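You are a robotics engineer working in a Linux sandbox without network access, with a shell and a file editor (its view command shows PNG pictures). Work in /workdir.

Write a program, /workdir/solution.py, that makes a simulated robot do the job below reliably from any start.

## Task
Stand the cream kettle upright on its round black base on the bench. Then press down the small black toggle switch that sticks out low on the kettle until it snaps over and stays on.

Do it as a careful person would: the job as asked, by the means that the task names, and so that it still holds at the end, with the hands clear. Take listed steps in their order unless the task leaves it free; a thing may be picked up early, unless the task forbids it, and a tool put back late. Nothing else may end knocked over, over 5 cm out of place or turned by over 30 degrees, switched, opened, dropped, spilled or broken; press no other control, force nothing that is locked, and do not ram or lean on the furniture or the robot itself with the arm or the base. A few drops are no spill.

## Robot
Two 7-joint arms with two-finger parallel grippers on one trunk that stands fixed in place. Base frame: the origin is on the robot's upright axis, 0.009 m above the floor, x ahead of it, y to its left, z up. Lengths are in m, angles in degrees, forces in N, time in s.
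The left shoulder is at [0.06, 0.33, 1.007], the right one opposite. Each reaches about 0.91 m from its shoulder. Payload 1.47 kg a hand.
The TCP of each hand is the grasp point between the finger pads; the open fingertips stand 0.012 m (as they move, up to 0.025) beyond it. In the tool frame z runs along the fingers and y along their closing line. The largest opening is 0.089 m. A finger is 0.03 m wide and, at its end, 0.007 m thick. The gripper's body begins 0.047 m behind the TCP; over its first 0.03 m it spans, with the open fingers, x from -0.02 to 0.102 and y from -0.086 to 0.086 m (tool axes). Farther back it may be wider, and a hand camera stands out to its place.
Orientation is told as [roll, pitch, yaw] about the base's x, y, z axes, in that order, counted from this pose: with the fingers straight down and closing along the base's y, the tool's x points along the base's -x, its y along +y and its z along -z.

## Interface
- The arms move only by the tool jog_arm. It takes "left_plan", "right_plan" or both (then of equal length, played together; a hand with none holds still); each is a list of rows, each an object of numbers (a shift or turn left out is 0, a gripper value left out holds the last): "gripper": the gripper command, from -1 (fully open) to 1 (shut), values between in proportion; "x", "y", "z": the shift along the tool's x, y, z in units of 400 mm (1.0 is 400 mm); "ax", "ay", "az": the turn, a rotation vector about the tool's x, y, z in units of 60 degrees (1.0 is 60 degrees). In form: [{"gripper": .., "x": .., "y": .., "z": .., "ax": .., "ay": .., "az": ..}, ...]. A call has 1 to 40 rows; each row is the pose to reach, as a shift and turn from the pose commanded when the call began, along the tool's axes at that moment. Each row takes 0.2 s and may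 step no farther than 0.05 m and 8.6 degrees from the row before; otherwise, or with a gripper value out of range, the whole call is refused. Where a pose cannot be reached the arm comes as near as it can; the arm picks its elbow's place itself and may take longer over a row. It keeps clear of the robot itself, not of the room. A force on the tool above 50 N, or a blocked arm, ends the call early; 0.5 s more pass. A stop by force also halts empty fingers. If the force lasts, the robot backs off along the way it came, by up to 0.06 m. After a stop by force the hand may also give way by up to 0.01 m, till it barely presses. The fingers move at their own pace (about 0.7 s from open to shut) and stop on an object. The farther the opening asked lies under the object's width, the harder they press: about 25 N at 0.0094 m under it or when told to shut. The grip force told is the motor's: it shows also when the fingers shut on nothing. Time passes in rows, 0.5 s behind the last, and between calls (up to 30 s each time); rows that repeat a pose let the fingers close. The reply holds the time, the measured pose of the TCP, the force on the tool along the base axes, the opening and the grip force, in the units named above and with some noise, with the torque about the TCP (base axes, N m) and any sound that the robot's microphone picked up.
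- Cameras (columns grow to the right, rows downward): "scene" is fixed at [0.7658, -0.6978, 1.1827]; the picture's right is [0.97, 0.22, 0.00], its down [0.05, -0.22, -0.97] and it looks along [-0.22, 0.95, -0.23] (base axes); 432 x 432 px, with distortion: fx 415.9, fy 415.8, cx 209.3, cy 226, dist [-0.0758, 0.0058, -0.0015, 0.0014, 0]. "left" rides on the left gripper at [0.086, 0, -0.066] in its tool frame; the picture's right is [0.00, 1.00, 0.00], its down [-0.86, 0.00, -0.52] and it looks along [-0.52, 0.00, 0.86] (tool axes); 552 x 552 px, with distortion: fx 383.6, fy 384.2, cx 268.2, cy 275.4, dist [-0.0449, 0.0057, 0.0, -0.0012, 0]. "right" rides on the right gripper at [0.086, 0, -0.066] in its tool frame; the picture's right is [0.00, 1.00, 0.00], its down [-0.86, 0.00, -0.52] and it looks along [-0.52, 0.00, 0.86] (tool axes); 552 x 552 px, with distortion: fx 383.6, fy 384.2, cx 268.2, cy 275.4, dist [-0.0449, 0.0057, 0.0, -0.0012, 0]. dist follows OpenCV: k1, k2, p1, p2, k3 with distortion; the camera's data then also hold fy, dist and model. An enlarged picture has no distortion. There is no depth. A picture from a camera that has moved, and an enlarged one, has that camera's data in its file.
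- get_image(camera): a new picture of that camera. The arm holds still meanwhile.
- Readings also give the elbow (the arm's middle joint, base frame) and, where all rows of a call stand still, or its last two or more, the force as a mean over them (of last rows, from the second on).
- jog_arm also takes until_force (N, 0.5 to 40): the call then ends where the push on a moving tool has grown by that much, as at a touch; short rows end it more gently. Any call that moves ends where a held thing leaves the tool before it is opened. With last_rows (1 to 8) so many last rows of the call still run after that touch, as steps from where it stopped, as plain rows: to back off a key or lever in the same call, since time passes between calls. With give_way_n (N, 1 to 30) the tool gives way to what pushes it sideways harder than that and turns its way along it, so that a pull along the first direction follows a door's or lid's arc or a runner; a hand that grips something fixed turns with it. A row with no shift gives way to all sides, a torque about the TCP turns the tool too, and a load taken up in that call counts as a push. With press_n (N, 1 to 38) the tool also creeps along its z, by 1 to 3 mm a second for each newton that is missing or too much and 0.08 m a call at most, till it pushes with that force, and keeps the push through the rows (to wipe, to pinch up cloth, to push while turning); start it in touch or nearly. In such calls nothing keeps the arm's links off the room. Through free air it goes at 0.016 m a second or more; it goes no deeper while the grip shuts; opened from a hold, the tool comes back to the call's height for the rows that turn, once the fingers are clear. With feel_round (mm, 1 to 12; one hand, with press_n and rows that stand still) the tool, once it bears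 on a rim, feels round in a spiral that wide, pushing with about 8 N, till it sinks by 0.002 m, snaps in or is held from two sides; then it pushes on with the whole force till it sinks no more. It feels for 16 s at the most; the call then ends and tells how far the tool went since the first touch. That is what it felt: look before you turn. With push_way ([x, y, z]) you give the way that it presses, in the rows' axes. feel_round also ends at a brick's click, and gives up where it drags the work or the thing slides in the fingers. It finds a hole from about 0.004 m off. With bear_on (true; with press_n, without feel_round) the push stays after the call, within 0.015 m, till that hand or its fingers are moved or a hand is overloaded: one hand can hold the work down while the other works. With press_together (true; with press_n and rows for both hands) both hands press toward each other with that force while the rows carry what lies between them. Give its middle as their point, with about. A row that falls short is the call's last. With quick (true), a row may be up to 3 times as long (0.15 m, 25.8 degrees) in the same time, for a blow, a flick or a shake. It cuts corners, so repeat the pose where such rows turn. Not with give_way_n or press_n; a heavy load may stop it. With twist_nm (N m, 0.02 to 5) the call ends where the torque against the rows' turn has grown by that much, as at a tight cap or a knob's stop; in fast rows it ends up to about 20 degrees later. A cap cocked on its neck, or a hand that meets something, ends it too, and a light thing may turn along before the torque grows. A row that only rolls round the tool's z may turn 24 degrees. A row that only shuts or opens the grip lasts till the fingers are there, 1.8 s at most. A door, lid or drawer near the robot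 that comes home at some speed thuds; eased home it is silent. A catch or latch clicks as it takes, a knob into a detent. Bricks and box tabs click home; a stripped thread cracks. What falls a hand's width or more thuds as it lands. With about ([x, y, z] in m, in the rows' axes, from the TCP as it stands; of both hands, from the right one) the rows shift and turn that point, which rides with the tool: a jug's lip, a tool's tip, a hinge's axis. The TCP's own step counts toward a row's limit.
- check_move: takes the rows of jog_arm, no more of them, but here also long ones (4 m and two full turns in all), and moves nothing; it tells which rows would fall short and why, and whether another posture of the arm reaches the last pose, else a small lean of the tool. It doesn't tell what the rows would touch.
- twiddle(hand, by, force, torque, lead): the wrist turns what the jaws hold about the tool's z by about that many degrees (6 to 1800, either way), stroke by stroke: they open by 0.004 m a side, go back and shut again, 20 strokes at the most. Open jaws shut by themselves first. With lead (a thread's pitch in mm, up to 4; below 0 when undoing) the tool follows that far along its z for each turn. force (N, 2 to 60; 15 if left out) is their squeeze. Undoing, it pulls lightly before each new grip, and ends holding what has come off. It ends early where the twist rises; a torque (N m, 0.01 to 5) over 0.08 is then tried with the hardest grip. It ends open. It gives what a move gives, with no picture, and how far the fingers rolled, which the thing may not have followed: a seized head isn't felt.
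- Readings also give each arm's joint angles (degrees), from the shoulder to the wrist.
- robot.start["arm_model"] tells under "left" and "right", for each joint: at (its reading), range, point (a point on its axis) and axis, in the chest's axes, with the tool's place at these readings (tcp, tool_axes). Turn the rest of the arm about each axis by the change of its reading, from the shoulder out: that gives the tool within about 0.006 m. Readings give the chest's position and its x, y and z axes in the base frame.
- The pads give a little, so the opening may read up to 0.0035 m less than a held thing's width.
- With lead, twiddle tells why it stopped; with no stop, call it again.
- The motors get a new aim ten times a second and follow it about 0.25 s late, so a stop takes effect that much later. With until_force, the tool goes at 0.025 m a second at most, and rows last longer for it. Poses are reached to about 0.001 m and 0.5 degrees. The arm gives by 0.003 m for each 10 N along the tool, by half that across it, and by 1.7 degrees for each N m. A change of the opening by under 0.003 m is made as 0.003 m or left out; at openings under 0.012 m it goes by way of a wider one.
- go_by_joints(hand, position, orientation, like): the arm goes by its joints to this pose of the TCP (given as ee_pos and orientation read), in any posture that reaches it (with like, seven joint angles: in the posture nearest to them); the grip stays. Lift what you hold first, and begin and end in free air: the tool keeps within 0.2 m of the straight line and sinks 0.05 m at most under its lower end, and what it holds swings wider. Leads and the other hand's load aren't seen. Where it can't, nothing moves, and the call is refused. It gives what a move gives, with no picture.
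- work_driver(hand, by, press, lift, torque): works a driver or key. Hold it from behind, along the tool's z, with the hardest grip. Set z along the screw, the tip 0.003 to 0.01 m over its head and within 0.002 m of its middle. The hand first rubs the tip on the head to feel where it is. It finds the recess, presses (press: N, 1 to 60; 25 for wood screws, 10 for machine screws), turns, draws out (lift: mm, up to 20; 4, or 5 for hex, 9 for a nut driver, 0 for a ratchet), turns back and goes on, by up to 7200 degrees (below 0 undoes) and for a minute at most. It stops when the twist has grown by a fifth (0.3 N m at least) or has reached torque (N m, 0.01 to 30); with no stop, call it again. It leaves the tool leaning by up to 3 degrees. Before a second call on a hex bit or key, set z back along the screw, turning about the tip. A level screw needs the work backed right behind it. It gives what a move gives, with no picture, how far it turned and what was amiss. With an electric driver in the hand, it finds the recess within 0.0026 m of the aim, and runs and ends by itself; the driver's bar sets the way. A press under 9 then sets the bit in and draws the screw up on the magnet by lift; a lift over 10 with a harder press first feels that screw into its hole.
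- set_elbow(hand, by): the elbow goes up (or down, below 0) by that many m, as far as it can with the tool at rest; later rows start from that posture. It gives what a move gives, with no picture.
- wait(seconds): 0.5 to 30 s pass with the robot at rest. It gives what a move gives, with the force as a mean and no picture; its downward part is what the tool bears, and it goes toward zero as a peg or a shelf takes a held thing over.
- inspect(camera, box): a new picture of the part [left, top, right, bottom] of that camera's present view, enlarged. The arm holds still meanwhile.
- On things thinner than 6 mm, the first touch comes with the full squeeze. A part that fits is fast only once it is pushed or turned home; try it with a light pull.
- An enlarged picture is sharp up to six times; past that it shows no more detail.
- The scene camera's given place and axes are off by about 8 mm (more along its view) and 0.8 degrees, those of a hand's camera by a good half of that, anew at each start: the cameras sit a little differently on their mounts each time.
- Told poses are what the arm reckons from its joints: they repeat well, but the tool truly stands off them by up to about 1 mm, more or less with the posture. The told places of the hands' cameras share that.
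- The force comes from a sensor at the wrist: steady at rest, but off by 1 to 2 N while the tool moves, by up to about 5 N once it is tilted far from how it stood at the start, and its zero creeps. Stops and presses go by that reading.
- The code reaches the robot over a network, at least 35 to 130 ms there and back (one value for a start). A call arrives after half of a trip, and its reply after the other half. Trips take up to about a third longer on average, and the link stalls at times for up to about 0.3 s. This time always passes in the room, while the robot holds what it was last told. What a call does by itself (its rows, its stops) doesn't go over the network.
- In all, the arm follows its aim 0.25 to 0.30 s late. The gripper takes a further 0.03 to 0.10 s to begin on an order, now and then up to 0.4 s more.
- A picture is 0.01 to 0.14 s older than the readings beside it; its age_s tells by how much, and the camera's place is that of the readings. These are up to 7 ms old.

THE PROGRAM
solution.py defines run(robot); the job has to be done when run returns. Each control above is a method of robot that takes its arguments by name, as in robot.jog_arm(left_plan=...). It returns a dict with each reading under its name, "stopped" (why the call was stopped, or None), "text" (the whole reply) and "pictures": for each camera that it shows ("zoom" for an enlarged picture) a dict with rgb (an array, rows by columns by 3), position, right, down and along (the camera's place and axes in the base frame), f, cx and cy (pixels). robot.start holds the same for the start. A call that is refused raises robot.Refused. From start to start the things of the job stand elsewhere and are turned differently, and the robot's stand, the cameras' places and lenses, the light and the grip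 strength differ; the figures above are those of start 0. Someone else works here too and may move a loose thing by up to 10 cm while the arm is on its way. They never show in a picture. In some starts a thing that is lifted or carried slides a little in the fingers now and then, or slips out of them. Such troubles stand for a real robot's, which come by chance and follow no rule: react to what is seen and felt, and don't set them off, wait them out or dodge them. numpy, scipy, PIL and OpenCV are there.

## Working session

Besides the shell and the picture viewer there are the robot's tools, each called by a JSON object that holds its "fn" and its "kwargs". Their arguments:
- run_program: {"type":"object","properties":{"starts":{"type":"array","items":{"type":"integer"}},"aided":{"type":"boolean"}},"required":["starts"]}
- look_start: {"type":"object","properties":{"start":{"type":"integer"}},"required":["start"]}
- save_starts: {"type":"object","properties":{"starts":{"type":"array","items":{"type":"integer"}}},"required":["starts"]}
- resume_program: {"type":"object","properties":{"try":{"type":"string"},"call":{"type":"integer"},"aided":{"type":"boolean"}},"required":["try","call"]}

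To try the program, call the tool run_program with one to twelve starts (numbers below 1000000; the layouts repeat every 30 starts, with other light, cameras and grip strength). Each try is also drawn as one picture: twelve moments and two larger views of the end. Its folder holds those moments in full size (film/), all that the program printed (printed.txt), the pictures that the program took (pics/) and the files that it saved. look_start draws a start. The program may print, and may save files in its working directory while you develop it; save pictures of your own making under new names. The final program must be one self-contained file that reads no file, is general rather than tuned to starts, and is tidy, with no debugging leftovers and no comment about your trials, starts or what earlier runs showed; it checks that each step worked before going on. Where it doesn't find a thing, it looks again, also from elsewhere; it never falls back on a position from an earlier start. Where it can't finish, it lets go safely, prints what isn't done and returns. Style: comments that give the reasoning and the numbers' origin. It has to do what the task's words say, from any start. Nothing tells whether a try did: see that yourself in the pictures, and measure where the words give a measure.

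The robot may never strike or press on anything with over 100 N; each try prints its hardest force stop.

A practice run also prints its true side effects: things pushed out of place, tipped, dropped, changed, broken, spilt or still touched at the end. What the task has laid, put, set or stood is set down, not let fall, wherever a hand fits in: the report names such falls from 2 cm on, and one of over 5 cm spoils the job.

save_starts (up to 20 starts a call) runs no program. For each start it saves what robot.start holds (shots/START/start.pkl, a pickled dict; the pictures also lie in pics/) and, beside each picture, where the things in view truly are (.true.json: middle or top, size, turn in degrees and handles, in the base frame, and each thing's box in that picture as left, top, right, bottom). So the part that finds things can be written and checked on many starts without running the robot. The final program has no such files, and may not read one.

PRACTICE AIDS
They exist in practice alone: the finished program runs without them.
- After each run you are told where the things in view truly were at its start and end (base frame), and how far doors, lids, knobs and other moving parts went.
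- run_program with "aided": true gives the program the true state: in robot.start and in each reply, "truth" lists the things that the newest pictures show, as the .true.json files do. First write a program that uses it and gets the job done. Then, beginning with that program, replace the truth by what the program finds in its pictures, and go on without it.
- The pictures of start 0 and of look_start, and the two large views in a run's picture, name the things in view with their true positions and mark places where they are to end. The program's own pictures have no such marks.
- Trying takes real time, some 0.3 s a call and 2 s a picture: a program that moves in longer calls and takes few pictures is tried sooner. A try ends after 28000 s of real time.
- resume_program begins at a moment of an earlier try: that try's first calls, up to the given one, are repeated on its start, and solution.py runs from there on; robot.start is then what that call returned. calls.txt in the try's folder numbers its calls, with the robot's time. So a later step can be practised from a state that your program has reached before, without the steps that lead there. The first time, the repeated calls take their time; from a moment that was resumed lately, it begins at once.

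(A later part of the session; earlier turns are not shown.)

```bash
cd /workdir && cat src/d_plan.py
```

```text
# ---------------------------------------------------------------- planning

# The pinch on the top bar lies as near the body as a 0.03 m finger gets past the lid's hinge.
# The bar stays on the pads' front half, because the fingertips fold over one that lies deeper.
GRIP_RADIUS, GRIP_HEIGHT, GRIP_SHORT = 0.085, 0.1785, 0.005
GRIP_OPENING = 0.046            # leaves 0.01 m above and below the bar
FINGER_HALF_WIDTH = 0.015
STAND_OFF = 0.08                # the hand takes its last look from this far back
CARRY_HEIGHT = BASE_RIM + 0.012     # clears the base, yet a slip would hardly be a fall
HOVER = 0.35                    # over the bench; swings this high pass over all that stands on it
STOP_GAP = BASE_RADIUS + KETTLE_SPAN    # a stop on the bench keeps this far from the base's middle
SLIDE_HEIGHT = 0.06             # above the switch, and less than the foot's radius so that it won't tip
SLIDE_GAP = 0.02                # the fingers come down this far beside the body
PRESS_RADIUS = 0.114            # middle of the paddle
PRESS_EDGE = np.array([-FINGER_HALF_WIDTH, 0.0, FINGERTIP])     # lower edge of the shut fingers

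CAMERA_PLACE, CAMERA_LEAN = np.array([0.086, 0.0, -0.066]), 31.0    # on the hand, from its description

# A move holds the tool at a pose in the kettle's frame, and takes the kettle to a goal.
Move = namedtuple("Move", "arm tool goal")
Route = namedtuple("Route", "hover posture room sweep")

# Level, closing up and down, with the camera outward; from either side of the handle.
GRIPS = [Pose(np.array([GRIP_RADIUS, 0, GRIP_HEIGHT]), tool_axes(angle, 0, angle)).backed(GRIP_SHORT)
         for angle in (90, -90)]


def kettle_gap(points):
    """Distance from the kettle's body, handle, knob and spout; all in its frame."""
    height = np.minimum(points[..., 2], LID_MIDDLE[2] + LID_AXES[2])
    body = np.hypot(np.maximum(level_norm(points) - body_radius(height), 0), points[..., 2] - height)
    spout = [TUBE_RADIUS - FOOT_RADIUS, 0, BODY_TOP - TUBE_RADIUS]
    knobs = np.vstack([HANDLE_LINE(np.linspace(0, 0.217, 20)), KNOB_MIDDLE, spout])
    return np.minimum(body, np.linalg.norm(points[..., None, :] - knobs, axis=-1).min(axis=-1) - TUBE_RADIUS)


def hand_gap(tool):
    """The hand's distance from the kettle, the fingers left aside."""
    return np.min(kettle_gap(tool.apply(HAND_BALLS[:, :3])) - HAND_BALLS[:, 3])


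def press_poses():
    """Tool poses that touch the paddle and clear the kettle, each with a cost for its slant."""
    spot = paddle_point(PRESS_RADIUS, 0.0, PADDLE_TOP, 0)
    for aside in range(-90, 91, 15):
        for dip in (35, 45, 55):
            R = tool_axes(SWITCH_BEARING + 180 + aside, dip)
            tool = Pose(spot - R @ PRESS_EDGE, R)
            if hand_gap(tool) > 0.012:
                yield tool, 0.3 * (aside / 90) ** 2 + abs(dip - 45) / 100


def strain(arm, tool, places, yaws):
    """Cost of holding the tool so on a kettle at these places and yaws, where a whole carry counts 1."""
    axes = turn(UP, yaws)
    tcp, along = places + axes @ tool.p, axes @ tool.R[:, 2]
    spare = arm.chain.spare_reach(tcp, along)
    bend = np.abs(wrap(bearing(along) - bearing(tcp - arm.chain.shoulder)))
    # The last centimetres of reach leave no room for corrections, and a hand that points
    # across the arm swings the wrist out wide among the other things.
    cost = 2 * np.clip(1 - spare / 0.08, 0, None) ** 2 + 0.5 * (bend / 90) ** 4
    return np.where(spare > 0.012, cost, np.inf)


def carries(arms, kettle, base):
    """The carries that may come next, each with the cost of the whole job by way of it."""
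    span = level_norm(base - kettle.p)
    # Stops lie on the line between kettle and base, which is sure to be on the bench.
    shares = 1 - np.arange(0, span - STOP_GAP, 0.03)[:, None] / span
    places = np.vstack([base + BASE_FLOOR * UP, base + shares * (kettle.p - base) * [1, 1, 0]])
    yaws = np.arange(0, 360, 10.0)
    holds = [(arm, grip, strain(arm, grip, places[:, None], yaws)) for arm in arms for grip in GRIPS]

    # What is left to do from each place and yaw: on the base the press, elsewhere further carries.
    rest = np.full((len(places), len(yaws)), np.inf)
    rest[0] = np.min([strain(arm, tool, places[0], yaws) + cost for arm in arms for tool, cost in press_poses()], 0)
    for _ in range(3):
        rest[1:] = np.min([1 + table + np.min(table + rest) for _, _, table in holds], axis=0)[1:]

    swing = np.abs(wrap(yaws - kettle.yaw))
    for arm, grip, table in holds:
        total = 1 + strain(arm, grip, kettle.p, kettle.yaw) + table + rest + swing / 400
        for place, yaw in zip(*np.unravel_index(np.argsort(total, axis=None)[:20], total.shape)):
            yield total[place, yaw], Move(arm, grip, upright(places[place], yaws[yaw]))


def slides(arms, kettle, base):
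    """Ways to slide a kettle whose handle is out of reach, by the flat side of the shut fingers."""
    ahead = bearing(kettle.p)
    for course in ahead + 180 + np.arange(-90, 91, 15):
        for length in (0.05, 0.08, 0.11):
            goal = kettle.shifted(length * heading(course))
            if level_norm(goal.p - base) < STOP_GAP:
                continue
            # Where one slide is not enough, the next starts from the nearest place.
            rest = min(min(cost for cost, _ in carries(arms, goal, base)), 20 * level_norm(goal.p))
            back = course + 180 - kettle.yaw
            spot = (body_radius(SLIDE_HEIGHT) + FINGER_HALF_WIDTH) * heading(back) + SLIDE_HEIGHT * UP
            for angle in (90, -90):
                tool = Pose(spot, tool_axes(back + angle, 30, angle)).backed(FINGERTIP / 2)
                tips = tool.apply(np.array([[0, 0, FINGERTIP], [0, 0, 0], [0, 0, -0.04]]))
                if hand_gap(tool) > 0 and np.abs(wrap(bearing(tips))).min() > 30:      # clear of the handle
                    for arm in arms:
                        cost = strain(arm, tool, np.array([kettle.p, goal.p]), kettle.yaw).sum()
                        yield cost + rest + 5 * length, Move(arm, tool, goal)


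def presses(arms, kettle):
    for arm in arms:
        for tool, cost in press_poses():
            yield strain(arm, tool, kettle.p, kettle.yaw) + cost, Move(arm, tool, kettle)


def hover_over(arm, pose, bench):
    """Where the hand changes between swinging and jogging: high, and a little nearer to stay in reach."""
    return pose.shifted((bench + HOVER - pose.p[2]) * UP + 0.05 * heading(bearing(arm.chain.shoulder - pose.p)))


def find_route(arm, hover, steps, kettle, bench):
    """The posture at the hover pose from which the arm gets through these steps with most room, or None.

    A step is a pose of the tool and one of the kettle.  The route also holds the balls that the arm sweeps.
    """
    chain = arm.chain
    seeds = np.random.default_rng(0).uniform(0.8 * chain.low, 0.8 * chain.high, (150, 7))
    first, there = chain.solve(np.vstack([arm.joints, chain.rest, seeds]), hover, 40)
    q = first = first[there]
    if not len(first):
        return None

    # Each kind of room counts from 0, which is too tight, to 1, which is plenty.
    rooms, sweep = [(chain.joint_room(first) - 4) / 26], []
    for share in np.linspace(0, 1, 12)[1:]:
        middles, radii = chain.balls(arm.joints + share * (first - arm.joints), GRIP_OPENING)
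        rooms += [((kettle_gap(kettle.inverse().apply(middles)) - radii).min(axis=1) - 0.02) / 0.04,
                  ((middles[..., 2] - radii)[:, 2:].min(axis=1) - bench - 0.1) / 0.1]
        sweep.append(middles)
    links = slice(2, len(LINK_RADII))       # those that reach over the bench
    for tool, moved in steps:
        before, (q, there) = q, chain.solve(q, tool, 6)
        middles, radii = chain.balls(q, GRIP_OPENING)
        rooms += [np.where(there, (chain.joint_room(q) - 4) / 26, -1),
                  (60 - np.degrees(np.abs(q - before).max(axis=1))) / 40,
                  ((kettle_gap(moved.inverse().apply(middles[:, links])) - radii[links]).min(axis=1) - 0.02) / 0.04,
                  ((middles[..., 2] - radii)[:, links].min(axis=1) - bench - 0.03) / 0.1]
        sweep.append(middles)
    room = np.minimum(np.min(rooms, axis=0), 1.0)
    # Among roomy postures a near one is best, since it makes the smallest swing.
    best = np.argmax(np.where(room > 0, room - np.degrees(np.abs(first - arm.joints)).mean(axis=1) / 150, -9))
    return Route(hover, first[best], room[best], (np.array(sweep)[:, best], radii)) if room[best] > 0 else None


def route_by(move, kettle, stand_off, kettle_way, bench):
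    """The route down to the stand-off pose, in to the kettle, along its way, and out and up again."""
    arm, tool, goal = move
    hover = hover_over(arm, kettle @ stand_off, bench)
    way_in = [hover, kettle @ stand_off, kettle @ tool]
    way_out = [goal @ tool, goal @ stand_off, hover_over(arm, goal @ stand_off, bench)]
    steps = [(pose, kettle) for pose in fill_in(way_in, 0.05, 10)]
    steps += [(pose @ tool, pose) for pose in fill_in([kettle, *kettle_way, goal], 0.05, 10)]
    steps += [(pose, goal) for pose in fill_in(way_out, 0.05, 10)]
    return find_route(arm, hover, steps, kettle, bench)


def lifted(kettle, bench):
    return upright([*kettle.p[:2], bench + CARRY_HEIGHT], kettle.yaw)


def beside(tool):
    """The stand-off pose of a slide."""
    return tool.shifted(SLIDE_GAP * tool.R[:, 0])


def carry_route(move, kettle, bench):
    return route_by(move, kettle, move.tool.backed(STAND_OFF), [lifted(kettle, bench), lifted(move.goal, bench)], bench)


def slide_route(move, kettle, bench):
    return route_by(move, kettle, beside(move.tool).backed(STAND_OFF), [], bench)


def press_route(move, kettle, bench):
    return route_by(move, kettle, move.tool.backed(STAND_OFF), [], bench)


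def choose(options, route_for, kettle, bench):
    """The move with the least sum of cost and want of room, and its route; or None."""
    best, least = None, np.inf
    for cost, move in sorted(options, key=lambda option: option[0])[:40]:
        if cost >= least - 0.2:             # no later one can be much better
            break
        route = route_for(move, kettle, bench)
        if route and cost + 1 - route.room < least:
            best, least = (move, route), cost + 1 - route.room
    return best


def lookouts(arm, target, bench, sweep):
    """Tool poses from which this arm's camera sees the target past the other arm's sweep, best first."""
    middles, radii = sweep
    near = np.linalg.norm(middles[:, -1] - target, axis=1) < 0.3
    blockers = middles[near].reshape(-1, 3), np.tile(radii, near.sum())
    marks = target + FOOT_RADIUS * heading(np.arange(0, 360, 45.0))
    ahead = bearing(target - arm.chain.shoulder)
    options = []
    for aside in range(-45, 91, 15):
        for reach in (0.24, 0.31, 0.38):
            eye = arm.chain.shoulder + reach * heading(ahead + arm.side * aside)
            eye[2] = bench + HOVER + 0.04
            dip = np.degrees(np.arctan2(eye[2] - target[2], level_norm(target - eye)))
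            R = tool_axes(bearing(target - eye), dip + CAMERA_LEAN, 180)
            pose = Pose(eye - R @ CAMERA_PLACE, R)
            spans = np.linalg.norm(pose.apply(HAND_BALLS[:, :3])[:, None, None] - middles, axis=-1)
            gap = (spans - radii - HAND_BALLS[:, 3, None, None]).min()
            if gap > 0.08:
                hidden = behind_balls(marks, eye, *blockers).mean()
                options.append((np.linalg.norm(target - eye) + 0.3 * hidden - min(gap, 0.2), pose))
    return [pose for _, pose in sorted(options, key=lambda option: option[0])]
```

```bash
cd /workdir && cat src/e_job.py dev/wrap.py dev/build.sh dev/e5.py
```

```text
# ---------------------------------------------------------------- the job

GUARD = 6.0             # a push that tells of a touch: the force reading is off by up to 2 N while moving
WHOLE_KETTLE = 0.17     # radius of a ball round its middle that holds all of it
PRESS_FORCES = (12.0, 17.0, 22.0)   # the kettle would tip at about 26 N on the paddle
ROUNDS = 14             # a plain job takes two moves, an awkward one with mishaps about eight


class Job:
    def __init__(self, robot):
        self.robot = robot
        readings = dict(robot.start)
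        self.arms = [Arm(robot, hand, readings) for hand in HANDS]
        self.world = Estimate()
        self.world.guess_switch(0, 0.5)
        self.presses = 0
        self.seated = self.switched_on = False

    def other(self, arm):
        return self.arms[1 - self.arms.index(arm)]

    # ------------------------------------------------------------ looking

    def pictures(self, focus=None):
        """A picture from each camera, and enlarged ones of the ball in focus."""
        views = []
        for camera in CAMERAS:
            views.append(View(self.robot.get_image(camera=camera)["pictures"][camera], camera, self.arms))
            box = focus and views[-1].box_round(*focus)
            if box:
                views.append(View(self.robot.inspect(camera=camera, box=box)["pictures"]["zoom"], camera, self.arms))
        return views

    def take_in(self, views, expected, held=False):
        """Bring the estimate up to date.  False if the views don't show both kettle and base."""
        found = locate(self.world, views, expected)
        if found is None:
            return False
        kettle, offset = found.kettle, level_norm(found.kettle.p - found.base)
        if not held:
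            # Resting on the dish's rim, the kettle would stand 3 mm higher and lean by over 2 degrees.
            self.seated = offset < 0.005 and kettle.tilt < 1.2 and abs(kettle.p[2] - found.bench - BASE_FLOOR) < 0.003
            if self.seated or offset > BASE_RADIUS + FOOT_RADIUS and kettle.tilt < 3:
                found.stand_level(BASE_FLOOR if self.seated else 0.0)
        self.world = found
        return True

    def look(self, held=None):
        """Look closely at the kettle where it last stood, or at this pose in the hand."""
        expected = self.world.kettle if held is None else held
        views = self.pictures((expected.p + 0.1 * UP, WHOLE_KETTLE))
        if not self.take_in(views, expected, held is not None):
            raise Trouble("the pictures don't show both kettle and base")
        return self.world.kettle

    def watch(self, arm, target, sweep=None, rank=0):
        """Aim this arm's camera at the target, from a place outside the other arm's sweep."""
        if sweep is None:
            middles, radii = self.other(arm).balls()
            sweep = middles[None], radii
        kettle, bench = self.world.kettle, self.world.bench
        for pose in lookouts(arm, target, bench, sweep)[rank:rank + 6]:
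            route = find_route(arm, pose, [], kettle, bench)
            if route and arm.swing_to(pose, route.posture):
                return True
        return False

    def survey(self, target):
        """Look with both hands, first at the target, and if need be at other parts of the bench."""
        places = [target, target] + [0.75 * heading(angle) + self.world.bench * UP for angle in (0, -35, 35, -70, 70)]
        for number, place in enumerate(places):
            for arm in self.arms:
                self.watch(arm, place, rank=8 * (number % 2))
            if self.take_in(self.pictures(), self.world.kettle):
                return
        raise GiveUp("kettle and base can't both be seen")

    # ------------------------------------------------------------ the moves

    def perform(self, plan, stand_off, opening, work):
        """Go down to the stand-off pose, check that the kettle is still there, work, and go up again."""
        move, route = plan
        arm, planned = move.arm, self.world.kettle

        def check_place():
            kettle = self.look()
            if level_norm(kettle.p - planned.p) > 0.015 or abs(wrap(kettle.yaw - planned.yaw)) > 6:
                raise Trouble("the kettle has been moved")
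            return kettle

        if not self.watch(self.other(arm), (planned.p + move.goal.p) / 2 + 0.05 * UP, route.sweep):
            raise Trouble("the other arm finds no place out of the way")
        arm.set_fingers(opening)
        if not arm.swing_to(route.hover, route.posture):
            raise Trouble("the arm finds no way to the kettle")
        try:
            if not arm.move(check_place() @ stand_off, until_force=GUARD):
                raise Trouble("the hand did not get down to the kettle")
            check_place()
            work(move)
        finally:
            arm.move(hover_over(arm, arm.aim, self.world.bench))

    def carry(self, move):
        arm, grip, goal = move
        start, bench = self.world.kettle, self.world.bench
        empty = arm.feel()[2]

        def load():
            return empty - arm.feel()[2]

        def take_to(kettle, *goals):
            """Move the hand so that the kettle, which is at this pose, passes through these."""
            hold = kettle.inverse() @ arm.aim
            if not arm.play([pose @ hold for pose in fill_in([kettle, *goals], 0.01, 3)]) or load() < 8:
                raise Trouble("the kettle is no longer held")

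        try:
            if not arm.move(start @ grip, until_force=GUARD):
                raise Trouble("the fingers met something on their way in")
            arm.set_fingers(0)
            if abs(arm.read("width") - 2 * TUBE_RADIUS) > 0.008:
                raise Trouble("the fingers missed the handle")
            take_to(start, lifted(start, bench))
            kettle = self.look(lifted(start, bench))
            take_to(kettle, lifted(kettle, bench), lifted(goal, bench))
            if goal.p[2] > bench + BASE_FLOOR / 2:
                kettle = lifted(goal, bench)
                for _ in range(6):
                    kettle = self.look(kettle)
                    offset, rise = level_norm(kettle.p - self.world.base), kettle.p[2] - self.world.bench
                    if offset < 0.0012 and kettle.tilt < 0.7 and rise < BASE_RIM + 0.006:
                        break
                    goal = upright(self.world.base + (BASE_RIM + 0.004 if offset < 0.01 else CARRY_HEIGHT) * UP, kettle.yaw)
                    take_to(kettle, goal)
                    kettle = goal
        finally:
            if arm.read("width") > TUBE_RADIUS:
                if load() > 3:
                    arm.move(arm.aim.shifted(-0.05 * UP), step=0.002, until_force=7)
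                for _ in range(10):
                    if load() < 2:
                        break
                    arm.move(arm.aim.shifted(-0.001 * UP))
                arm.set_fingers(GRIP_OPENING)
            arm.move(arm.aim.backed(STAND_OFF), step=0.01)
            self.world.guess_kettle(upright(goal.p, goal.yaw))

    def slide(self, move):
        arm, tool, goal = move
        start = self.world.kettle
        try:
            if not arm.move(start @ beside(tool), until_force=GUARD):
                raise Trouble("the fingers met something on their way down")
            arm.move(goal @ tool, until_force=20)
            self.world.guess_kettle(arm.pose @ tool.inverse())
            arm.move(arm.aim @ tool.inverse() @ beside(tool))
        finally:
            arm.move(arm.aim.backed(STAND_OFF))

    def press(self, move):
        arm, tool, _ = move
        touch = self.world.kettle @ tool
        above = touch.shifted(0.008 * UP)
        limit = PRESS_FORCES[min(self.presses, len(PRESS_FORCES) - 1)]
        try:
            if not arm.move(above, until_force=GUARD):
                raise Trouble("the fingers met something on their way to the switch")
            self.presses += 1
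            arm.move(touch.shifted(-0.018 * UP), step=0.001, until_force=limit)
        finally:
            arm.move(above, touch.backed(STAND_OFF), step=0.01)
        self.world.guess_switch(SWITCH_TRAVEL / 2, SWITCH_TRAVEL)
        self.look()
        self.switched_on = self.world.switch > SWITCH_TRAVEL / 2

    def next_move(self):
        kettle, base, bench = self.world.kettle, self.world.base, self.world.bench
        if kettle.tilt > 25:
            raise GiveUp("the kettle has fallen over")
        if self.seated:
            plan = choose(presses(self.arms, kettle), press_route, kettle, bench)
            if plan:
                return self.perform(plan, plan[0].tool.backed(STAND_OFF), 0, self.press)
        plan = choose(carries(self.arms, kettle, base), carry_route, kettle, bench)
        if plan:
            return self.perform(plan, plan[0].tool.backed(STAND_OFF), GRIP_OPENING, self.carry)
        plan = choose(slides(self.arms, kettle, base), slide_route, kettle, bench)
        if plan:
            return self.perform(plan, beside(plan[0].tool).backed(STAND_OFF), 0, self.slide)
        raise GiveUp("the kettle is out of reach")

    def do(self):
        self.take_in([View(self.robot.start["pictures"][camera], camera, self.arms) for camera in CAMERAS], None)
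        for _ in range(ROUNDS):
            self.survey((self.world.kettle.p + self.world.base) / 2 + 0.05 * UP)
            self.look()
            if self.seated and self.switched_on:
                return
            try:
                self.next_move()
            except Trouble as why:
                print(f"Looking again: {why}.")
        raise GiveUp("too many tries")


def run(robot):
    job = Job(robot)
    try:
        job.do()
        print("Done: the kettle stands on its base and its switch is on.")
    except GiveUp as why:
        missing = "the switch is not on" if job.seated else "the kettle is not on its base and the switch is not on"
        print(f"Not done: {missing}, because {why}.")

# ======== DEV LOGGING ========
import time as _time
np.set_printoptions(precision=1, suppress=True, linewidth=250)
_LOG = open("log.txt", "w")
def _log(*a):
    print(*a, file=_LOG, flush=True)
class _Spy:
    def __init__(s, robot):
        s._r = robot; s.start = robot.start; s.Refused = robot.Refused; s.n = 0; s.T = {}; s.note(robot.start)
    def note(s, r):
        for t in r.get("truth") or []:
            s.T[t["name"] + ("_goal" if "top" in t else "")] = t
    def __getattr__(s, name):
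        f = getattr(s._r, name)
        def call(**kw):
            s.n += 1
            try: r = f(**kw)
            except s.Refused as e:
                _log(f"  #{s.n} {name} REFUSED {e}"); raise
            s.note(r)
            if name in ("jog_arm", "go_by_joints", "wait", "set_elbow"):
                h = kw.get("hand") or ("left" if "left_plan" in kw else "right" if "right_plan" in kw else s.h)
                s.h = h
                g = lambda k: r[h + "_" + k]
                opt = {k: v for k, v in kw.items() if k in ("until_force", "give_way_n")}
                snd = [l for l in r["text"].split("\n") if "sound" in l.lower() or "heard" in l.lower()]
                _log(f"  #{s.n} t{r['clock']} {name} {h} {len(kw.get(h+'_plan',[]))} {opt} p{g('ee_pos')} o{g('orientation')} F{g('contact_force')} T{g('torque')} w{g('width')} g{g('gripper_force')} q{np.round(g('joint angles')).astype(int).tolist()} {r['stopped'] or ''} {snd or ''}")
            return r
        return call
_play = Arm.play
def _play2(self, way, opening=None, **o):
    ok = _play(self, way, opening, **o)
    _log("      off", (self.pose.p - way[-1].p) * 1000, way[-1].turn_to(self.pose), "" if ok else "SHORT")
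    return ok
Arm.play = _play2
_take = Job.take_in
def _take2(self, views, expected, *a, **k):
    t = _time.process_time(); ok = _take(self, views, expected, *a, **k); e = self.world; T = self.robot.T
    msg = f"LOOK #{self.robot.n} {len(views)}v {_time.process_time()-t:.1f}s {'ok' if ok else 'FAILED'} K{np.round(e.kettle.p*1000,1)} yaw {e.kettle.yaw:.1f} tilt {e.kettle.tilt:.1f} rel{(e.kettle.p-e.base)*1000} sw {e.switch:.1f} seated {self.seated} sup {[round(float(e.support(i)),2) for i in range(4)]} n{e.tested.sum(0).astype(int)}"
    if "kettle" in T and "kettle base_goal" in T:
        k = T["kettle"]; c = np.array(k["centre"]) - e.kettle.R @ [0.0316, 0, 0.098]
        b = np.array(T["kettle base_goal"]["top"]) - BASE_FLOOR * UP
        msg += f"\n     ERR K{(e.kettle.p-c)*1000} yaw {wrap(e.kettle.yaw-k['yaw']):.1f} B{(e.base-b)*1000} | true rel{(c-b)*1000} tilt {k['tilt']} sw {T.get('kettle switch',{}).get('now')} lid {T.get('kettle lid',{}).get('now')}"
    _log(msg); return ok
Job.take_in = _take2
_perform = Job.perform
def _perform2(self, plan, *a):
    m, r = plan
    _log(f"PLAN {a[-1].__name__} {m.arm.hand} goal {np.round(m.goal.p*1000)} yaw {m.goal.yaw:.0f} course {bearing(m.tool.R[:,2]):.0f} room {r.room:.2f} q{np.degrees(r.posture).round()}")
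    try: return _perform(self, plan, *a)
    except Trouble as e:
        _log("TROUBLE", e); raise
Job.perform = _perform2
_run = run
def run(robot):
    _run(_Spy(robot))
#!/bin/bash
# usage: build.sh [extra dev files...]
cd /workdir && cat src/a_head.py src/b_arm.py src/c_vision.py src/d_plan.py src/e_job.py "$@" > solution.py && python3 -m py_compile solution.py && wc -l solution.py

def cocked(side, theta=38.0, dip=0.0, skew=0.0, r=0.1225, z=0.1288, short=0.002):
    R = tool_axes(side * (90 - skew), dip, side * theta)
    return Pose(np.array([r, 0, z]), R).backed(short)

def experiment(self):
    self.take_in([View(self.robot.start["pictures"][camera], camera, self.arms) for camera in CAMERAS], None)
    self.survey((self.world.kettle.p + self.world.base) / 2 + 0.05 * UP); self.look()
    GRIPS[:] = [cocked(1), cocked(-1)]
    kettle, base, bench = self.world.kettle, self.world.base, self.world.bench
    plan = choose(carries(self.arms, kettle, base), carry_route, kettle, bench)
    def work(move):
        arm, grip, goal = move
        side = 1 if grip.R[1, 2] > 0 else -1
        for dip, skew, w in ((0, 0, 0.060), (10, 0, 0.060), (0, -20, 0.060)):
            _log("TRIAL", dip, skew, w)
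            g = cocked(side, dip=dip, skew=skew); k = self.world.kettle
            low = (k @ g).shifted(-0.012 * UP)
            arm.move(low.backed(0.06)); arm.set_fingers(0.073)
            if not arm.move(low, until_force=6): break
            arm.set_fingers(w)
            for h in (0.0, 0.01, 0.03):
                arm.move((k @ g).shifted(h * UP), step=0.005); arm.feel()
            self.look(k.shifted(0.03 * UP))
            for d in (-0.05, 0.0, -0.05, 0.0):
                arm.move((k @ g).shifted(0.03 * UP + d * heading(bearing(k.p))), step=0.012)
            self.robot.wait(seconds=8)
            self.look(k.shifted(0.03 * UP))
            arm.move(arm.aim.shifted(-0.05 * UP), step=0.002, until_force=7); arm.feel()
            arm.move(arm.aim.shifted(-0.004 * UP), step=0.002); arm.feel()
            arm.set_fingers(0.073); arm.feel()
            arm.move(low); arm.move(low.backed(0.06))
            self.world.guess_kettle(k); self.look()
    self.perform(plan, plan[0].tool.backed(STAND_OFF), 0.073, work)
Job.do = experiment
```

```bash
cd /workdir && cat src/c_vision.py
```

```text
# ---------------------------------------------------------------- seeing

class View:
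    """One picture, with the balls that cover the robot's arms in it."""

    def __init__(self, picture, camera, arms):
        self.camera = CAMERAS.index(camera)
        axes = np.column_stack([picture[name] for name in ("right", "down", "along")])
        self.told = self.pose = Pose(np.array(picture["position"]), Rotation.from_matrix(axes).as_matrix())
        self.focal = np.array([picture["f"], picture.get("fy", picture["f"])])
        self.middle = np.array([picture["cx"], picture["cy"]])
        self.lens = picture.get("dist", np.zeros(5))
        rgb = cv2.GaussianBlur(np.asarray(picture["rgb"], np.float32), (0, 0), 0.7)
        self.size = np.array(rgb.shape[1::-1])
        # The light differs, so all levels are shares of the picture's white, which is the bench.
        rgb /= max(np.percentile(rgb.mean(axis=2), 95), 1.0)
        self.grey = rgb.mean(axis=2)
        self.dark = np.clip((0.55 - rgb.max(axis=2)) / 0.2, 0, 1)
        self.pale = np.clip((rgb.min(axis=2) - 0.3) / 0.15, 0, 1)
        middles, radii = (np.concatenate(part) for part in zip(*(arm.balls() for arm in arms)))
        # A hand camera sits among the balls of its own hand, which don't hide anything from it.
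        keep = self.told.inverse().apply(middles)[:, 2] > radii + 0.005
        self.middles, self.radii = middles[keep], radii[keep]

    def mount(self, error):
        """Correct the told camera pose by a shift and a turn (radians) in its own axes."""
        self.pose = self.told @ Pose(error[:3], Rotation.from_rotvec(error[3:]).as_matrix())

    def project(self, points):
        """Pixels and depths."""
        local = (points - self.pose.p) @ self.pose.R
        depth = np.maximum(local[..., 2], 1e-3)
        x, y = np.clip(local[..., 0] / depth, -2, 2), np.clip(local[..., 1] / depth, -2, 2)
        k1, k2, p1, p2, k3 = self.lens
        r2 = x * x + y * y
        gain = 1 + r2 * (k1 + r2 * (k2 + r2 * k3))
        bent = np.stack([x * gain + 2 * p1 * x * y + p2 * (r2 + 2 * x * x),
                         y * gain + p1 * (r2 + 2 * y * y) + 2 * p2 * x * y], axis=-1)
        return bent * self.focal + self.middle, depth

    def in_frame(self, pixels, depth):
        return (depth > 0.04) & np.all((pixels > 4) & (pixels < self.size - 5), axis=-1)

    def box_round(self, point, radius):
        """The box for an enlarged picture of this ball; None if it is out of view or large already."""
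        pixel, depth = self.project(point)
        half = radius * self.focal[0] / depth
        if not self.in_frame(pixel, depth) or half > self.size.min() / 3:
            return None
        pixel = np.clip(pixel, half, self.size - 1 - half)
        return np.r_[pixel - half, pixel + half].astype(int).tolist()

    def robot_depth(self):
        """For each pixel, the depth of the robot's part in it."""
        image = np.full(self.grey.shape, np.inf, np.float32)
        pixels, depths = self.project(self.middles)
        for i in np.argsort(-depths):
            radius = self.radii[i] * self.focal[0] / depths[i]
            cv2.circle(image, tuple(pixels[i].astype(int).tolist()), int(radius), float(depths[i]), -1)
        return image

    def shares(self, image, points, robot_depth, shown=True):
        """Mean of an image over the points of the last axis that show, and their share of all."""
        pixels, depth = self.project(points)
        column, row = np.moveaxis(np.clip(np.rint(pixels), 0, self.size - 1).astype(int), -1, 0)
        shown = shown & self.in_frame(pixels, depth) & (depth < robot_depth[row, column])
        return (image[row, column] * shown).sum(-1) / np.maximum(shown.sum(-1), 1), shown.mean(-1)


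def behind_balls(points, eye, middles, radii):
    rays, spans = unit(points - eye), middles - eye
    along = rays @ spans.T
    miss2 = np.sum(spans * spans, axis=1) - along ** 2
    nearer = along < np.linalg.norm(points - eye, axis=1)[:, None] - radii / 2
    return np.any((miss2 < radii ** 2) & (along > 0) & nearer, axis=1)


def behind_body(points, eye):
    """Which points the kettle's body hides; all in the kettle's frame."""
    way = points[..., None, :] + np.linspace(0.005, 0.35, 48)[:, None] * unit(eye - points)[..., None, :]
    height = way[..., 2]
    inside = (level_norm(way) < body_radius(height) - 0.001) & (height > 0) & (height < LID_MIDDLE[2])
    return inside.any(axis=-1)


def paddle_point(radius, aside, height, angle):
    """A point of the switch in the kettle's frame, with the switch turned down by this angle."""
    pivot = np.array([SWITCH_PIVOT[0], 0.0, SWITCH_PIVOT[1]])
    points = np.stack(np.broadcast_arrays(radius, aside, height), axis=-1)
    return ((points - pivot) @ turn([0, 1, 0], angle).T + pivot) @ turn(UP, SWITCH_BEARING).T


# Points on an edge between black and light, the edge's direction, and the way to its light side.
Edges = namedtuple("Edges", "points along outward part")
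# The parts: foot and lid, which are round; handle and gauge, which tell the turn; the switch; the base.
ROUND, TELLTALE, PADDLE, BASE = range(4)


def join_edges(pieces):
    return Edges(*(np.concatenate(column) for column in zip(*pieces)))


def pick_edges(edges, keep):
    return Edges(*(column[keep] for column in edges))


def edge_piece(points, along, outward, part, keep=True):
    points, along, outward = np.broadcast_arrays(points, along, outward)
    edges = Edges(points, unit(along), unit(outward), np.full(len(points), part))
    return pick_edges(edges, np.broadcast_to(keep, len(points)))


def dome_edges(middle, axes, eye, count):
    """The upper half of an ellipsoid's outline."""
    sight = (eye - middle) / axes
    distance = np.linalg.norm(sight)
    side = unit(np.cross(sight, UP))
    top = np.cross(side, sight / distance)
    angle = np.linspace(0, np.pi, count)[:, None]
    outward = np.cos(angle) * side + np.sin(angle) * top
    along = np.cos(angle) * top - np.sin(angle) * side
    points = middle + axes * (sight / distance ** 2 + np.sqrt(1 - distance ** -2) * outward)
    return edge_piece(points, axes * along, axes * outward, ROUND, points[:, 0] > -0.04)    # not by the spout


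def kettle_edges(eye, switch, over_base):
    """The outlines of the kettle's black parts as seen from the eye; all in the kettle's frame."""
    def faces(points, least):
        return np.sum(unit(eye - points) * heading(bearing(points)), axis=1) > least

    ring = heading(np.arange(0, 360, 4.0))
    foot = FOOT_RADIUS * ring
    pieces = [edge_piece(foot + BAND_TOP * UP, np.cross(UP, ring), UP, ROUND, faces(foot, 0.1)),
              dome_edges(LID_MIDDLE, LID_AXES, eye, 25), dome_edges(KNOB_MIDDLE, KNOB_AXES, eye, 7)]
    if not over_base:                       # there the foot is black on black
        pieces.append(edge_piece(foot - 0.0006 * ring, np.cross(UP, ring), -UP, ROUND, faces(foot, 0.1)))

    places = np.linspace(0.006, 0.211, 50)
    line, along = HANDLE_LINE(places), unit(HANDLE_LINE(places, 1))
    across = np.cross(along, unit(eye - line))
    for outward in (unit(across), -unit(across)):
        pieces.append(edge_piece(line + TUBE_RADIUS * outward, along, outward, TELLTALE,
                                 np.linalg.norm(across, axis=1) > 0.6))     # not where seen end on

    heights = np.linspace(GAUGE_HEIGHTS[0] + 0.009, GAUGE_HEIGHTS[1] - 0.009, 10)[:, None]
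    for angle, sign in zip(GAUGE_BEARINGS, (-1, 1)):
        points = body_radius(heights) * heading(angle) + heights * UP
        pieces.append(edge_piece(points, points[-1] - points[0], sign * heading(angle + 90), TELLTALE,
                                 faces(points, 0.35)))

    (near, far), half = PADDLE_RADII, PADDLE_HALF_WIDTH
    corners = np.array([[near, -half], [far, -half], [far, half], [near, half]])
    for a, b in zip(corners, corners[1:]):
        ends = paddle_point(*np.array([a, b]).T, PADDLE_OUTLINE[0], switch)
        outward = unit(np.cross(ends[1] - ends[0], UP))
        lower = (eye - ends[0]) @ outward > 0
        flat = a + np.linspace(0.2, 0.8, 6)[:, None] * (b - a)
        points = paddle_point(*flat.T, PADDLE_OUTLINE[0 if lower else 1], switch)
        pieces.append(edge_piece(points, ends[1] - ends[0], outward + (-UP if lower else UP), PADDLE))
    return join_edges(pieces)


def base_edges(base, eye):
    """The base's outline: its lower edge toward the eye and its upper edge beyond."""
    ring = heading(np.arange(0, 360, 3.0))
    points = base + BASE_RADIUS * ring
    front = (np.sum((eye - points) * ring, axis=1) > 0)[:, None]
    return edge_piece(points + np.where(front, 0, BASE_OUTLINE_TOP) * UP, np.cross(UP, ring),
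                      ring + np.where(front, -UP, UP), BASE)


def match_edges(view, edges, reach):
    """Look across each edge, this many m either way, for a step from black to light.

    Gives the distance to the step in pixels (nan for none), how that distance changes as the
    point moves, the pixels to a metre, and whether the background is light enough to tell.
    """
    pixels, depth = view.project(edges.points)
    slopes = np.stack([view.project(edges.points + 1e-4 * axis)[0] - pixels for axis in np.eye(3)], 2) / 1e-4
    along = np.einsum("nij,nj->ni", slopes, edges.along)
    normal = unit(np.stack([along[:, 1], -along[:, 0]], axis=1))
    gradient = np.einsum("ni,nij->nj", normal, slopes)
    sign = np.sign(np.sum(gradient * edges.outward, axis=1))[:, None]
    normal, gradient = sign * normal, sign * gradient
    scale = view.focal[0] / depth
    span = max(2.0, reach * np.median(scale))

    steps = np.arange(-np.ceil(span) - 2, np.ceil(span) + 2.1, 0.5)
    probes = pixels[:, None] + steps[:, None] * normal[:, None]
    profile = map_coordinates(view.grey, [probes[..., 1], probes[..., 0]], order=1, mode="nearest")
    rise, inner, outer, steps = profile[:, 6:-2] - profile[:, 2:-6], profile[:, :-8], profile[:, 8:], steps[4:-4]
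    peak = (rise >= np.roll(rise, 1, 1)) & (rise >= np.roll(rise, -1, 1)) & (rise > 0.06)
    peak[:, [0, -1]] = False
    score = rise * (peak & (inner < 0.7 * outer) & (inner < 0.6)) * np.exp(-0.5 * (steps / span) ** 2)
    index, best = np.arange(len(pixels)), np.clip(score.argmax(axis=1), 1, len(steps) - 2)
    before, at, after = (rise[index, best + k] for k in (-1, 0, 1))
    offset = steps[best] + 0.25 * (before - after) / np.minimum(before - 2 * at + after, -1e-6)
    found = score[index, best] > 0
    return np.where(found, offset, np.nan), gradient, scale, found | (outer[:, len(steps) // 2] > 0.4)


class Estimate:
    """Where the things are and how the cameras sit, with the covariance of it all.

    Shifts are in m and turns in radians.  The kettle has a place, a lean about x and y, and a yaw.
    """
    BASE, KETTLE, SWITCH, SIZE = slice(18, 21), slice(21, 27), 27, 28

    def __init__(self):
        self.x = np.zeros(self.SIZE)
        self.x[[20, 23]] = USUAL_BENCH
        # The mounts' errors are those in the robot's description, largest along the view.
        hand, scene = [0.0025, 0.0025, 0.006] + [0.006] * 3, [0.005, 0.005, 0.01] + [0.009] * 3
        self.cov = np.diag(np.square(2 * hand + scene + [0.02] * 3 + [1.0] * 7))
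        self.hits, self.tested = np.zeros((2, len(CAMERAS), 4))      # edges, by camera and part

    def copy(self):
        other = Estimate()
        other.x, other.cov = self.x.copy(), self.cov.copy()
        return other

    @property
    def base(self):
        """Middle of the base's underside."""
        return self.x[self.BASE].copy()

    @property
    def bench(self):
        return self.base[2]

    @property
    def kettle(self):
        place, lean, yaw = np.split(self.x[self.KETTLE].copy(), [3, 5])
        return Pose(place, Rotation.from_rotvec([*lean, 0]).as_matrix() @ turn(UP, np.degrees(yaw[0])))

    @property
    def switch(self):
        return np.degrees(self.x[self.SWITCH])

    def forget(self, first, values, spreads):
        """Start anew on these unknowns, with these guesses."""
        index = np.arange(first, first + len(values))
        self.cov[index, :] = self.cov[:, index] = 0
        self.x[index], self.cov[index, index] = values, np.square(spreads)

    def guess_kettle(self, pose, lean=0.03):
        slant = np.cross(UP, pose.R[:, 2])
        yaw = bearing(Rotation.from_rotvec(-slant).apply(pose.R[:, 0]))
        self.forget(self.KETTLE.start, [*pose.p, *slant[:2], np.radians(yaw)], [0.03, 0.03, 0.01, lean, lean, 0.3])

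    def guess_base(self, place):
        self.forget(self.BASE.start, place[:2], [0.03, 0.03])

    def guess_switch(self, angle, spread):
        self.forget(self.SWITCH, [np.radians(angle)], [np.radians(spread)])

    def stand_level(self, height):
        """Take in that the kettle stands level, this high over the bench."""
        H = np.zeros((3, self.SIZE))
        H[0, [23, 20]], H[1, 24], H[2, 25] = (1, -1), 1, 1
        gain = self.cov @ H.T @ np.linalg.inv(H @ self.cov @ H.T + np.diag(np.square([0.0004, 0.002, 0.002])))
        self.x = self.x + gain @ ([height, 0, 0] - H @ self.x)
        self.cov = self.cov - gain @ H @ self.cov

    def mount(self, views):
        for view in views:
            view.mount(self.x[6 * view.camera:6 * view.camera + 6])

    def edges(self, view, with_kettle, with_base):
        """The edges that this view should show."""
        kettle, pieces = self.kettle, []
        eye = kettle.inverse().apply(view.pose.p)
        if with_kettle:
            over_base = with_base and level_norm(kettle.p - self.base) < BASE_RADIUS + FOOT_RADIUS
            own = kettle_edges(eye, self.switch, over_base)
            pieces.append(Edges(kettle.apply(own.points), own.along @ kettle.R.T, own.outward @ kettle.R.T, own.part))
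        if with_base:
            pieces.append(base_edges(self.base, view.pose.p))
        edges = join_edges(pieces)
        edges = pick_edges(edges, view.in_frame(*view.project(edges.points)))
        hidden = behind_balls(edges.points, view.pose.p, view.middles, view.radii)
        if with_kettle:
            hidden |= behind_body(kettle.inverse().apply(edges.points), eye)
        return pick_edges(edges, ~hidden)

    def fit(self, views, with_kettle=True, with_base=True):
        """Pull the outlines onto the pictures' edges, first from far and then ever more closely."""
        # Each picture also has errors of its own: the arm stands off its told pose by up to
        # 1 mm, and blur or glare moves all edges to one side by a fraction of a pixel.
        own_spread = np.array([0.0005] * 3 + [0.001] * 3 + [0.3])
        count = self.SIZE + 7 * len(views)
        prior = np.diag(np.r_[np.zeros(self.SIZE), np.tile(own_spread ** -2, len(views))])
        prior[:self.SIZE, :self.SIZE] = np.linalg.inv(self.cov)
        start = np.r_[self.x, np.zeros(count - self.SIZE)]
        state = start.copy()
        for reach in (0.02, 0.016, 0.012, 0.008, 0.005, 0.003, 0.002, 0.002):
            normal, pull = prior.copy(), prior @ (start - state)
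            self.hits[:] = self.tested[:] = 0
            kettle = self.kettle
            for i, view in enumerate(views):
                mount, own = 6 * view.camera, self.SIZE + 7 * i
                view.mount(state[mount:mount + 6] + state[own:own + 6])
                edges = self.edges(view, with_kettle, with_base)
                if len(edges.points) < 8:
                    continue
                offset, gradient, scale, testable = match_edges(view, edges, reach)
                offset = offset - state[own + 6]
                self.tested[view.camera] += np.bincount(edges.part, testable, 4)
                self.hits[view.camera] += np.bincount(edges.part, np.abs(offset) < np.maximum(1.0, 0.0012 * scale), 4)

                J = np.zeros((len(offset), count))
                on_base = (edges.part == BASE)[:, None]
                J[:, self.BASE] = gradient * on_base
                J[:, self.KETTLE] = np.hstack([gradient, np.cross(edges.points - kettle.p, gradient)]) * ~on_base
                lever = edges.points - kettle.apply(paddle_point(SWITCH_PIVOT[0], 0, SWITCH_PIVOT[1], 0))
                hinge = kettle.R @ heading(SWITCH_BEARING + 90)
                J[:, self.SWITCH] = np.cross(lever, gradient) @ hinge * (edges.part == PADDLE)
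                J[:, mount:mount + 6] = J[:, own:own + 6] = -np.hstack(
                    [gradient @ view.pose.R, np.cross(edges.points - view.pose.p, gradient) @ view.pose.R])
                J[:, own + 6] = 1

                # Edges are good to about 0.3 pixels and the model to 0.3 mm.  Neighbours err alike,
                # so four count as one, and those far off count little.
                spread = np.hypot(0.3, max(0.0003, (reach - 0.002) / 3) * scale)
                offset = np.nan_to_num(offset, nan=1e6)
                weight = (offset < 1e5) / (spread ** 2 + offset ** 2 / 2) / 4
                normal += J.T @ (weight[:, None] * J)
                pull += J.T @ (weight * offset)
            state += np.linalg.solve(normal, pull)
            self.x = state[:self.SIZE].copy()
        self.cov = np.linalg.inv(normal)[:self.SIZE, :self.SIZE]
        return self

    def support(self, *parts):
        """Share of these parts' edges that the last fit found; a handful of edges proves little."""
        hits, tested = self.hits[:, parts].sum(axis=1), self.tested[:, parts].sum(axis=1)
        # Other things may hide a part from the fixed camera; then the hands' pictures have to prove more.
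        return max(hits.sum() / (tested.sum() + 8), hits[:-1].sum() / (tested[:-1].sum() + 24))

    # Right fits find nine tenths of their edges, wrong ones less than half.
    def shows_kettle(self):
        return min(self.support(ROUND), self.support(TELLTALE, PADDLE)) > 0.6

    def shows_base(self):
        return self.support(BASE) > 0.6


def best_cells(score_of, bench, count):
    """The best few separate places on the bench within the arms' reach, on a 1 cm grid."""
    x, y = np.meshgrid(np.arange(0.1, 1.15, 0.01), np.arange(-1.1, 1.1, 0.01), indexing="ij")
    cells = np.stack([x, y, np.full_like(x, bench)], axis=-1)
    score = score_of(cells.reshape(-1, 1, 3)).reshape(x.shape)
    peaks = np.flatnonzero((score == maximum_filter(score, size=7)) & (score > 0))
    return cells.reshape(-1, 3)[peaks[np.argsort(-score.flat[peaks])[:count]]]


def kettle_guesses(views, height):
    """Likely poses of the kettle: a pale body between a black lid and a black foot, then its handle."""
    depths = [view.robot_depth() for view in views]

    def place_score(cells):
        total = 0.0
        for view, depth in zip(views, depths):
            front = heading(bearing(view.pose.p - cells) + np.linspace(-55, 55, 5))
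            body = np.concatenate([cells + body_radius(h) * front + h * UP for h in (0.04, 0.1, 0.165)], 1)
            lid = cells + 0.035 * heading(np.arange(0, 360, 60.0)) + (LID_MIDDLE[2] + LID_AXES[2]) * UP
            # The band is thin, so it may lie a few pixels off.
            near_dark = cv2.dilate(view.dark, np.ones((9, 9), np.uint8))
            parts = [view.shares(view.pale, body, depth), view.shares(view.dark, lid, depth),
                     view.shares(near_dark, cells + FOOT_RADIUS * front + BAND_TOP / 2 * UP, depth)]
            total = total + sum(shown * np.log(np.clip(mean, 0.05, 0.8) / 0.4) for mean, shown in parts)
        return total

    yaws = np.arange(0, 360, 5.0)
    marks = np.vstack([HANDLE_LINE(np.linspace(0.015, 0.2, 16)),
                       paddle_point(np.array([0.105, 0.112, 0.119]), 0, SWITCH_PIVOT[1], 0),
                       [body_radius(h) * heading(GAUGE_BEARINGS[1] - 5) + h * UP for h in (0.05, 0.09, 0.13)]])
    marks = marks @ turn(UP, yaws).transpose(0, 2, 1)
    for place in best_cells(place_score, height, 4):
        score = 0.0
        for view, depth in zip(views, depths):
            near_dark = cv2.dilate(view.dark, np.ones((5, 5), np.uint8))
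            mean, shown = view.shares(near_dark, place + marks, depth, ~behind_body(marks, view.pose.p - place))
            score = score + shown * (mean - 0.4)
        peaks = np.flatnonzero(score == maximum_filter(score, size=7, mode="wrap"))
        for i in peaks[np.argsort(-score[peaks])[:3]]:
            yield upright(place, yaws[i])


def base_guesses(views, bench, kettle):
    """Likely places of the base: a black disc with a light ring round it."""
    ring = heading(np.arange(0, 360, 30.0))

    def score(cells):
        total = 0.0
        for view in views:
            depth = view.robot_depth()
            clear = ~behind_body(kettle.inverse().apply(cells + BASE_FLOOR * UP), kettle.inverse().apply(view.pose.p))
            parts = [view.shares(view.dark, cells + (BASE_RADIUS - 0.015) * ring + BASE_FLOOR * UP, depth, clear),
                     view.shares(1 - view.dark, cells + (BASE_RADIUS + 0.025) * ring + BASE_FLOOR * UP, depth, clear)]
            total = total + sum(shown * np.log(np.clip(mean, 0.05, 1) / 0.55) for mean, shown in parts)
        return total

    return best_cells(score, bench, 4)


def locate(known, views, expected):
    """Fit kettle and base to these views, or None.

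    Either thing may have been moved since the last look, so its last place (expected for the
    kettle) is only the first guess, and the whole bench is searched where that doesn't fit.
    """
    def attempt(kettle, base):
        estimate = known.copy()
        estimate.guess_kettle(kettle)
        estimate.guess_base(known.base if base is None else base)
        return estimate.fit(views, with_base=base is not None)

    def kettle_candidates():
        if expected is not None:
            yield expected
        for rise in (0.0, BASE_FLOOR, -0.015):
            known.mount(views)
            yield from list(kettle_guesses(views, known.bench + rise))

    def base_candidates(kettle):
        known.mount(views)
        yield from base_guesses(views, known.bench, kettle)
        yield kettle.p

    for guess in kettle_candidates():
        estimate = attempt(guess, None if expected is None else known.base)
        if not estimate.shows_kettle():
            continue
        if estimate.shows_base():
            return estimate
        kettle = estimate.kettle
        for base in base_candidates(kettle):
            estimate = attempt(kettle, base)
            if estimate.shows_kettle() and estimate.shows_base():
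                return estimate
        return None
    return None
```

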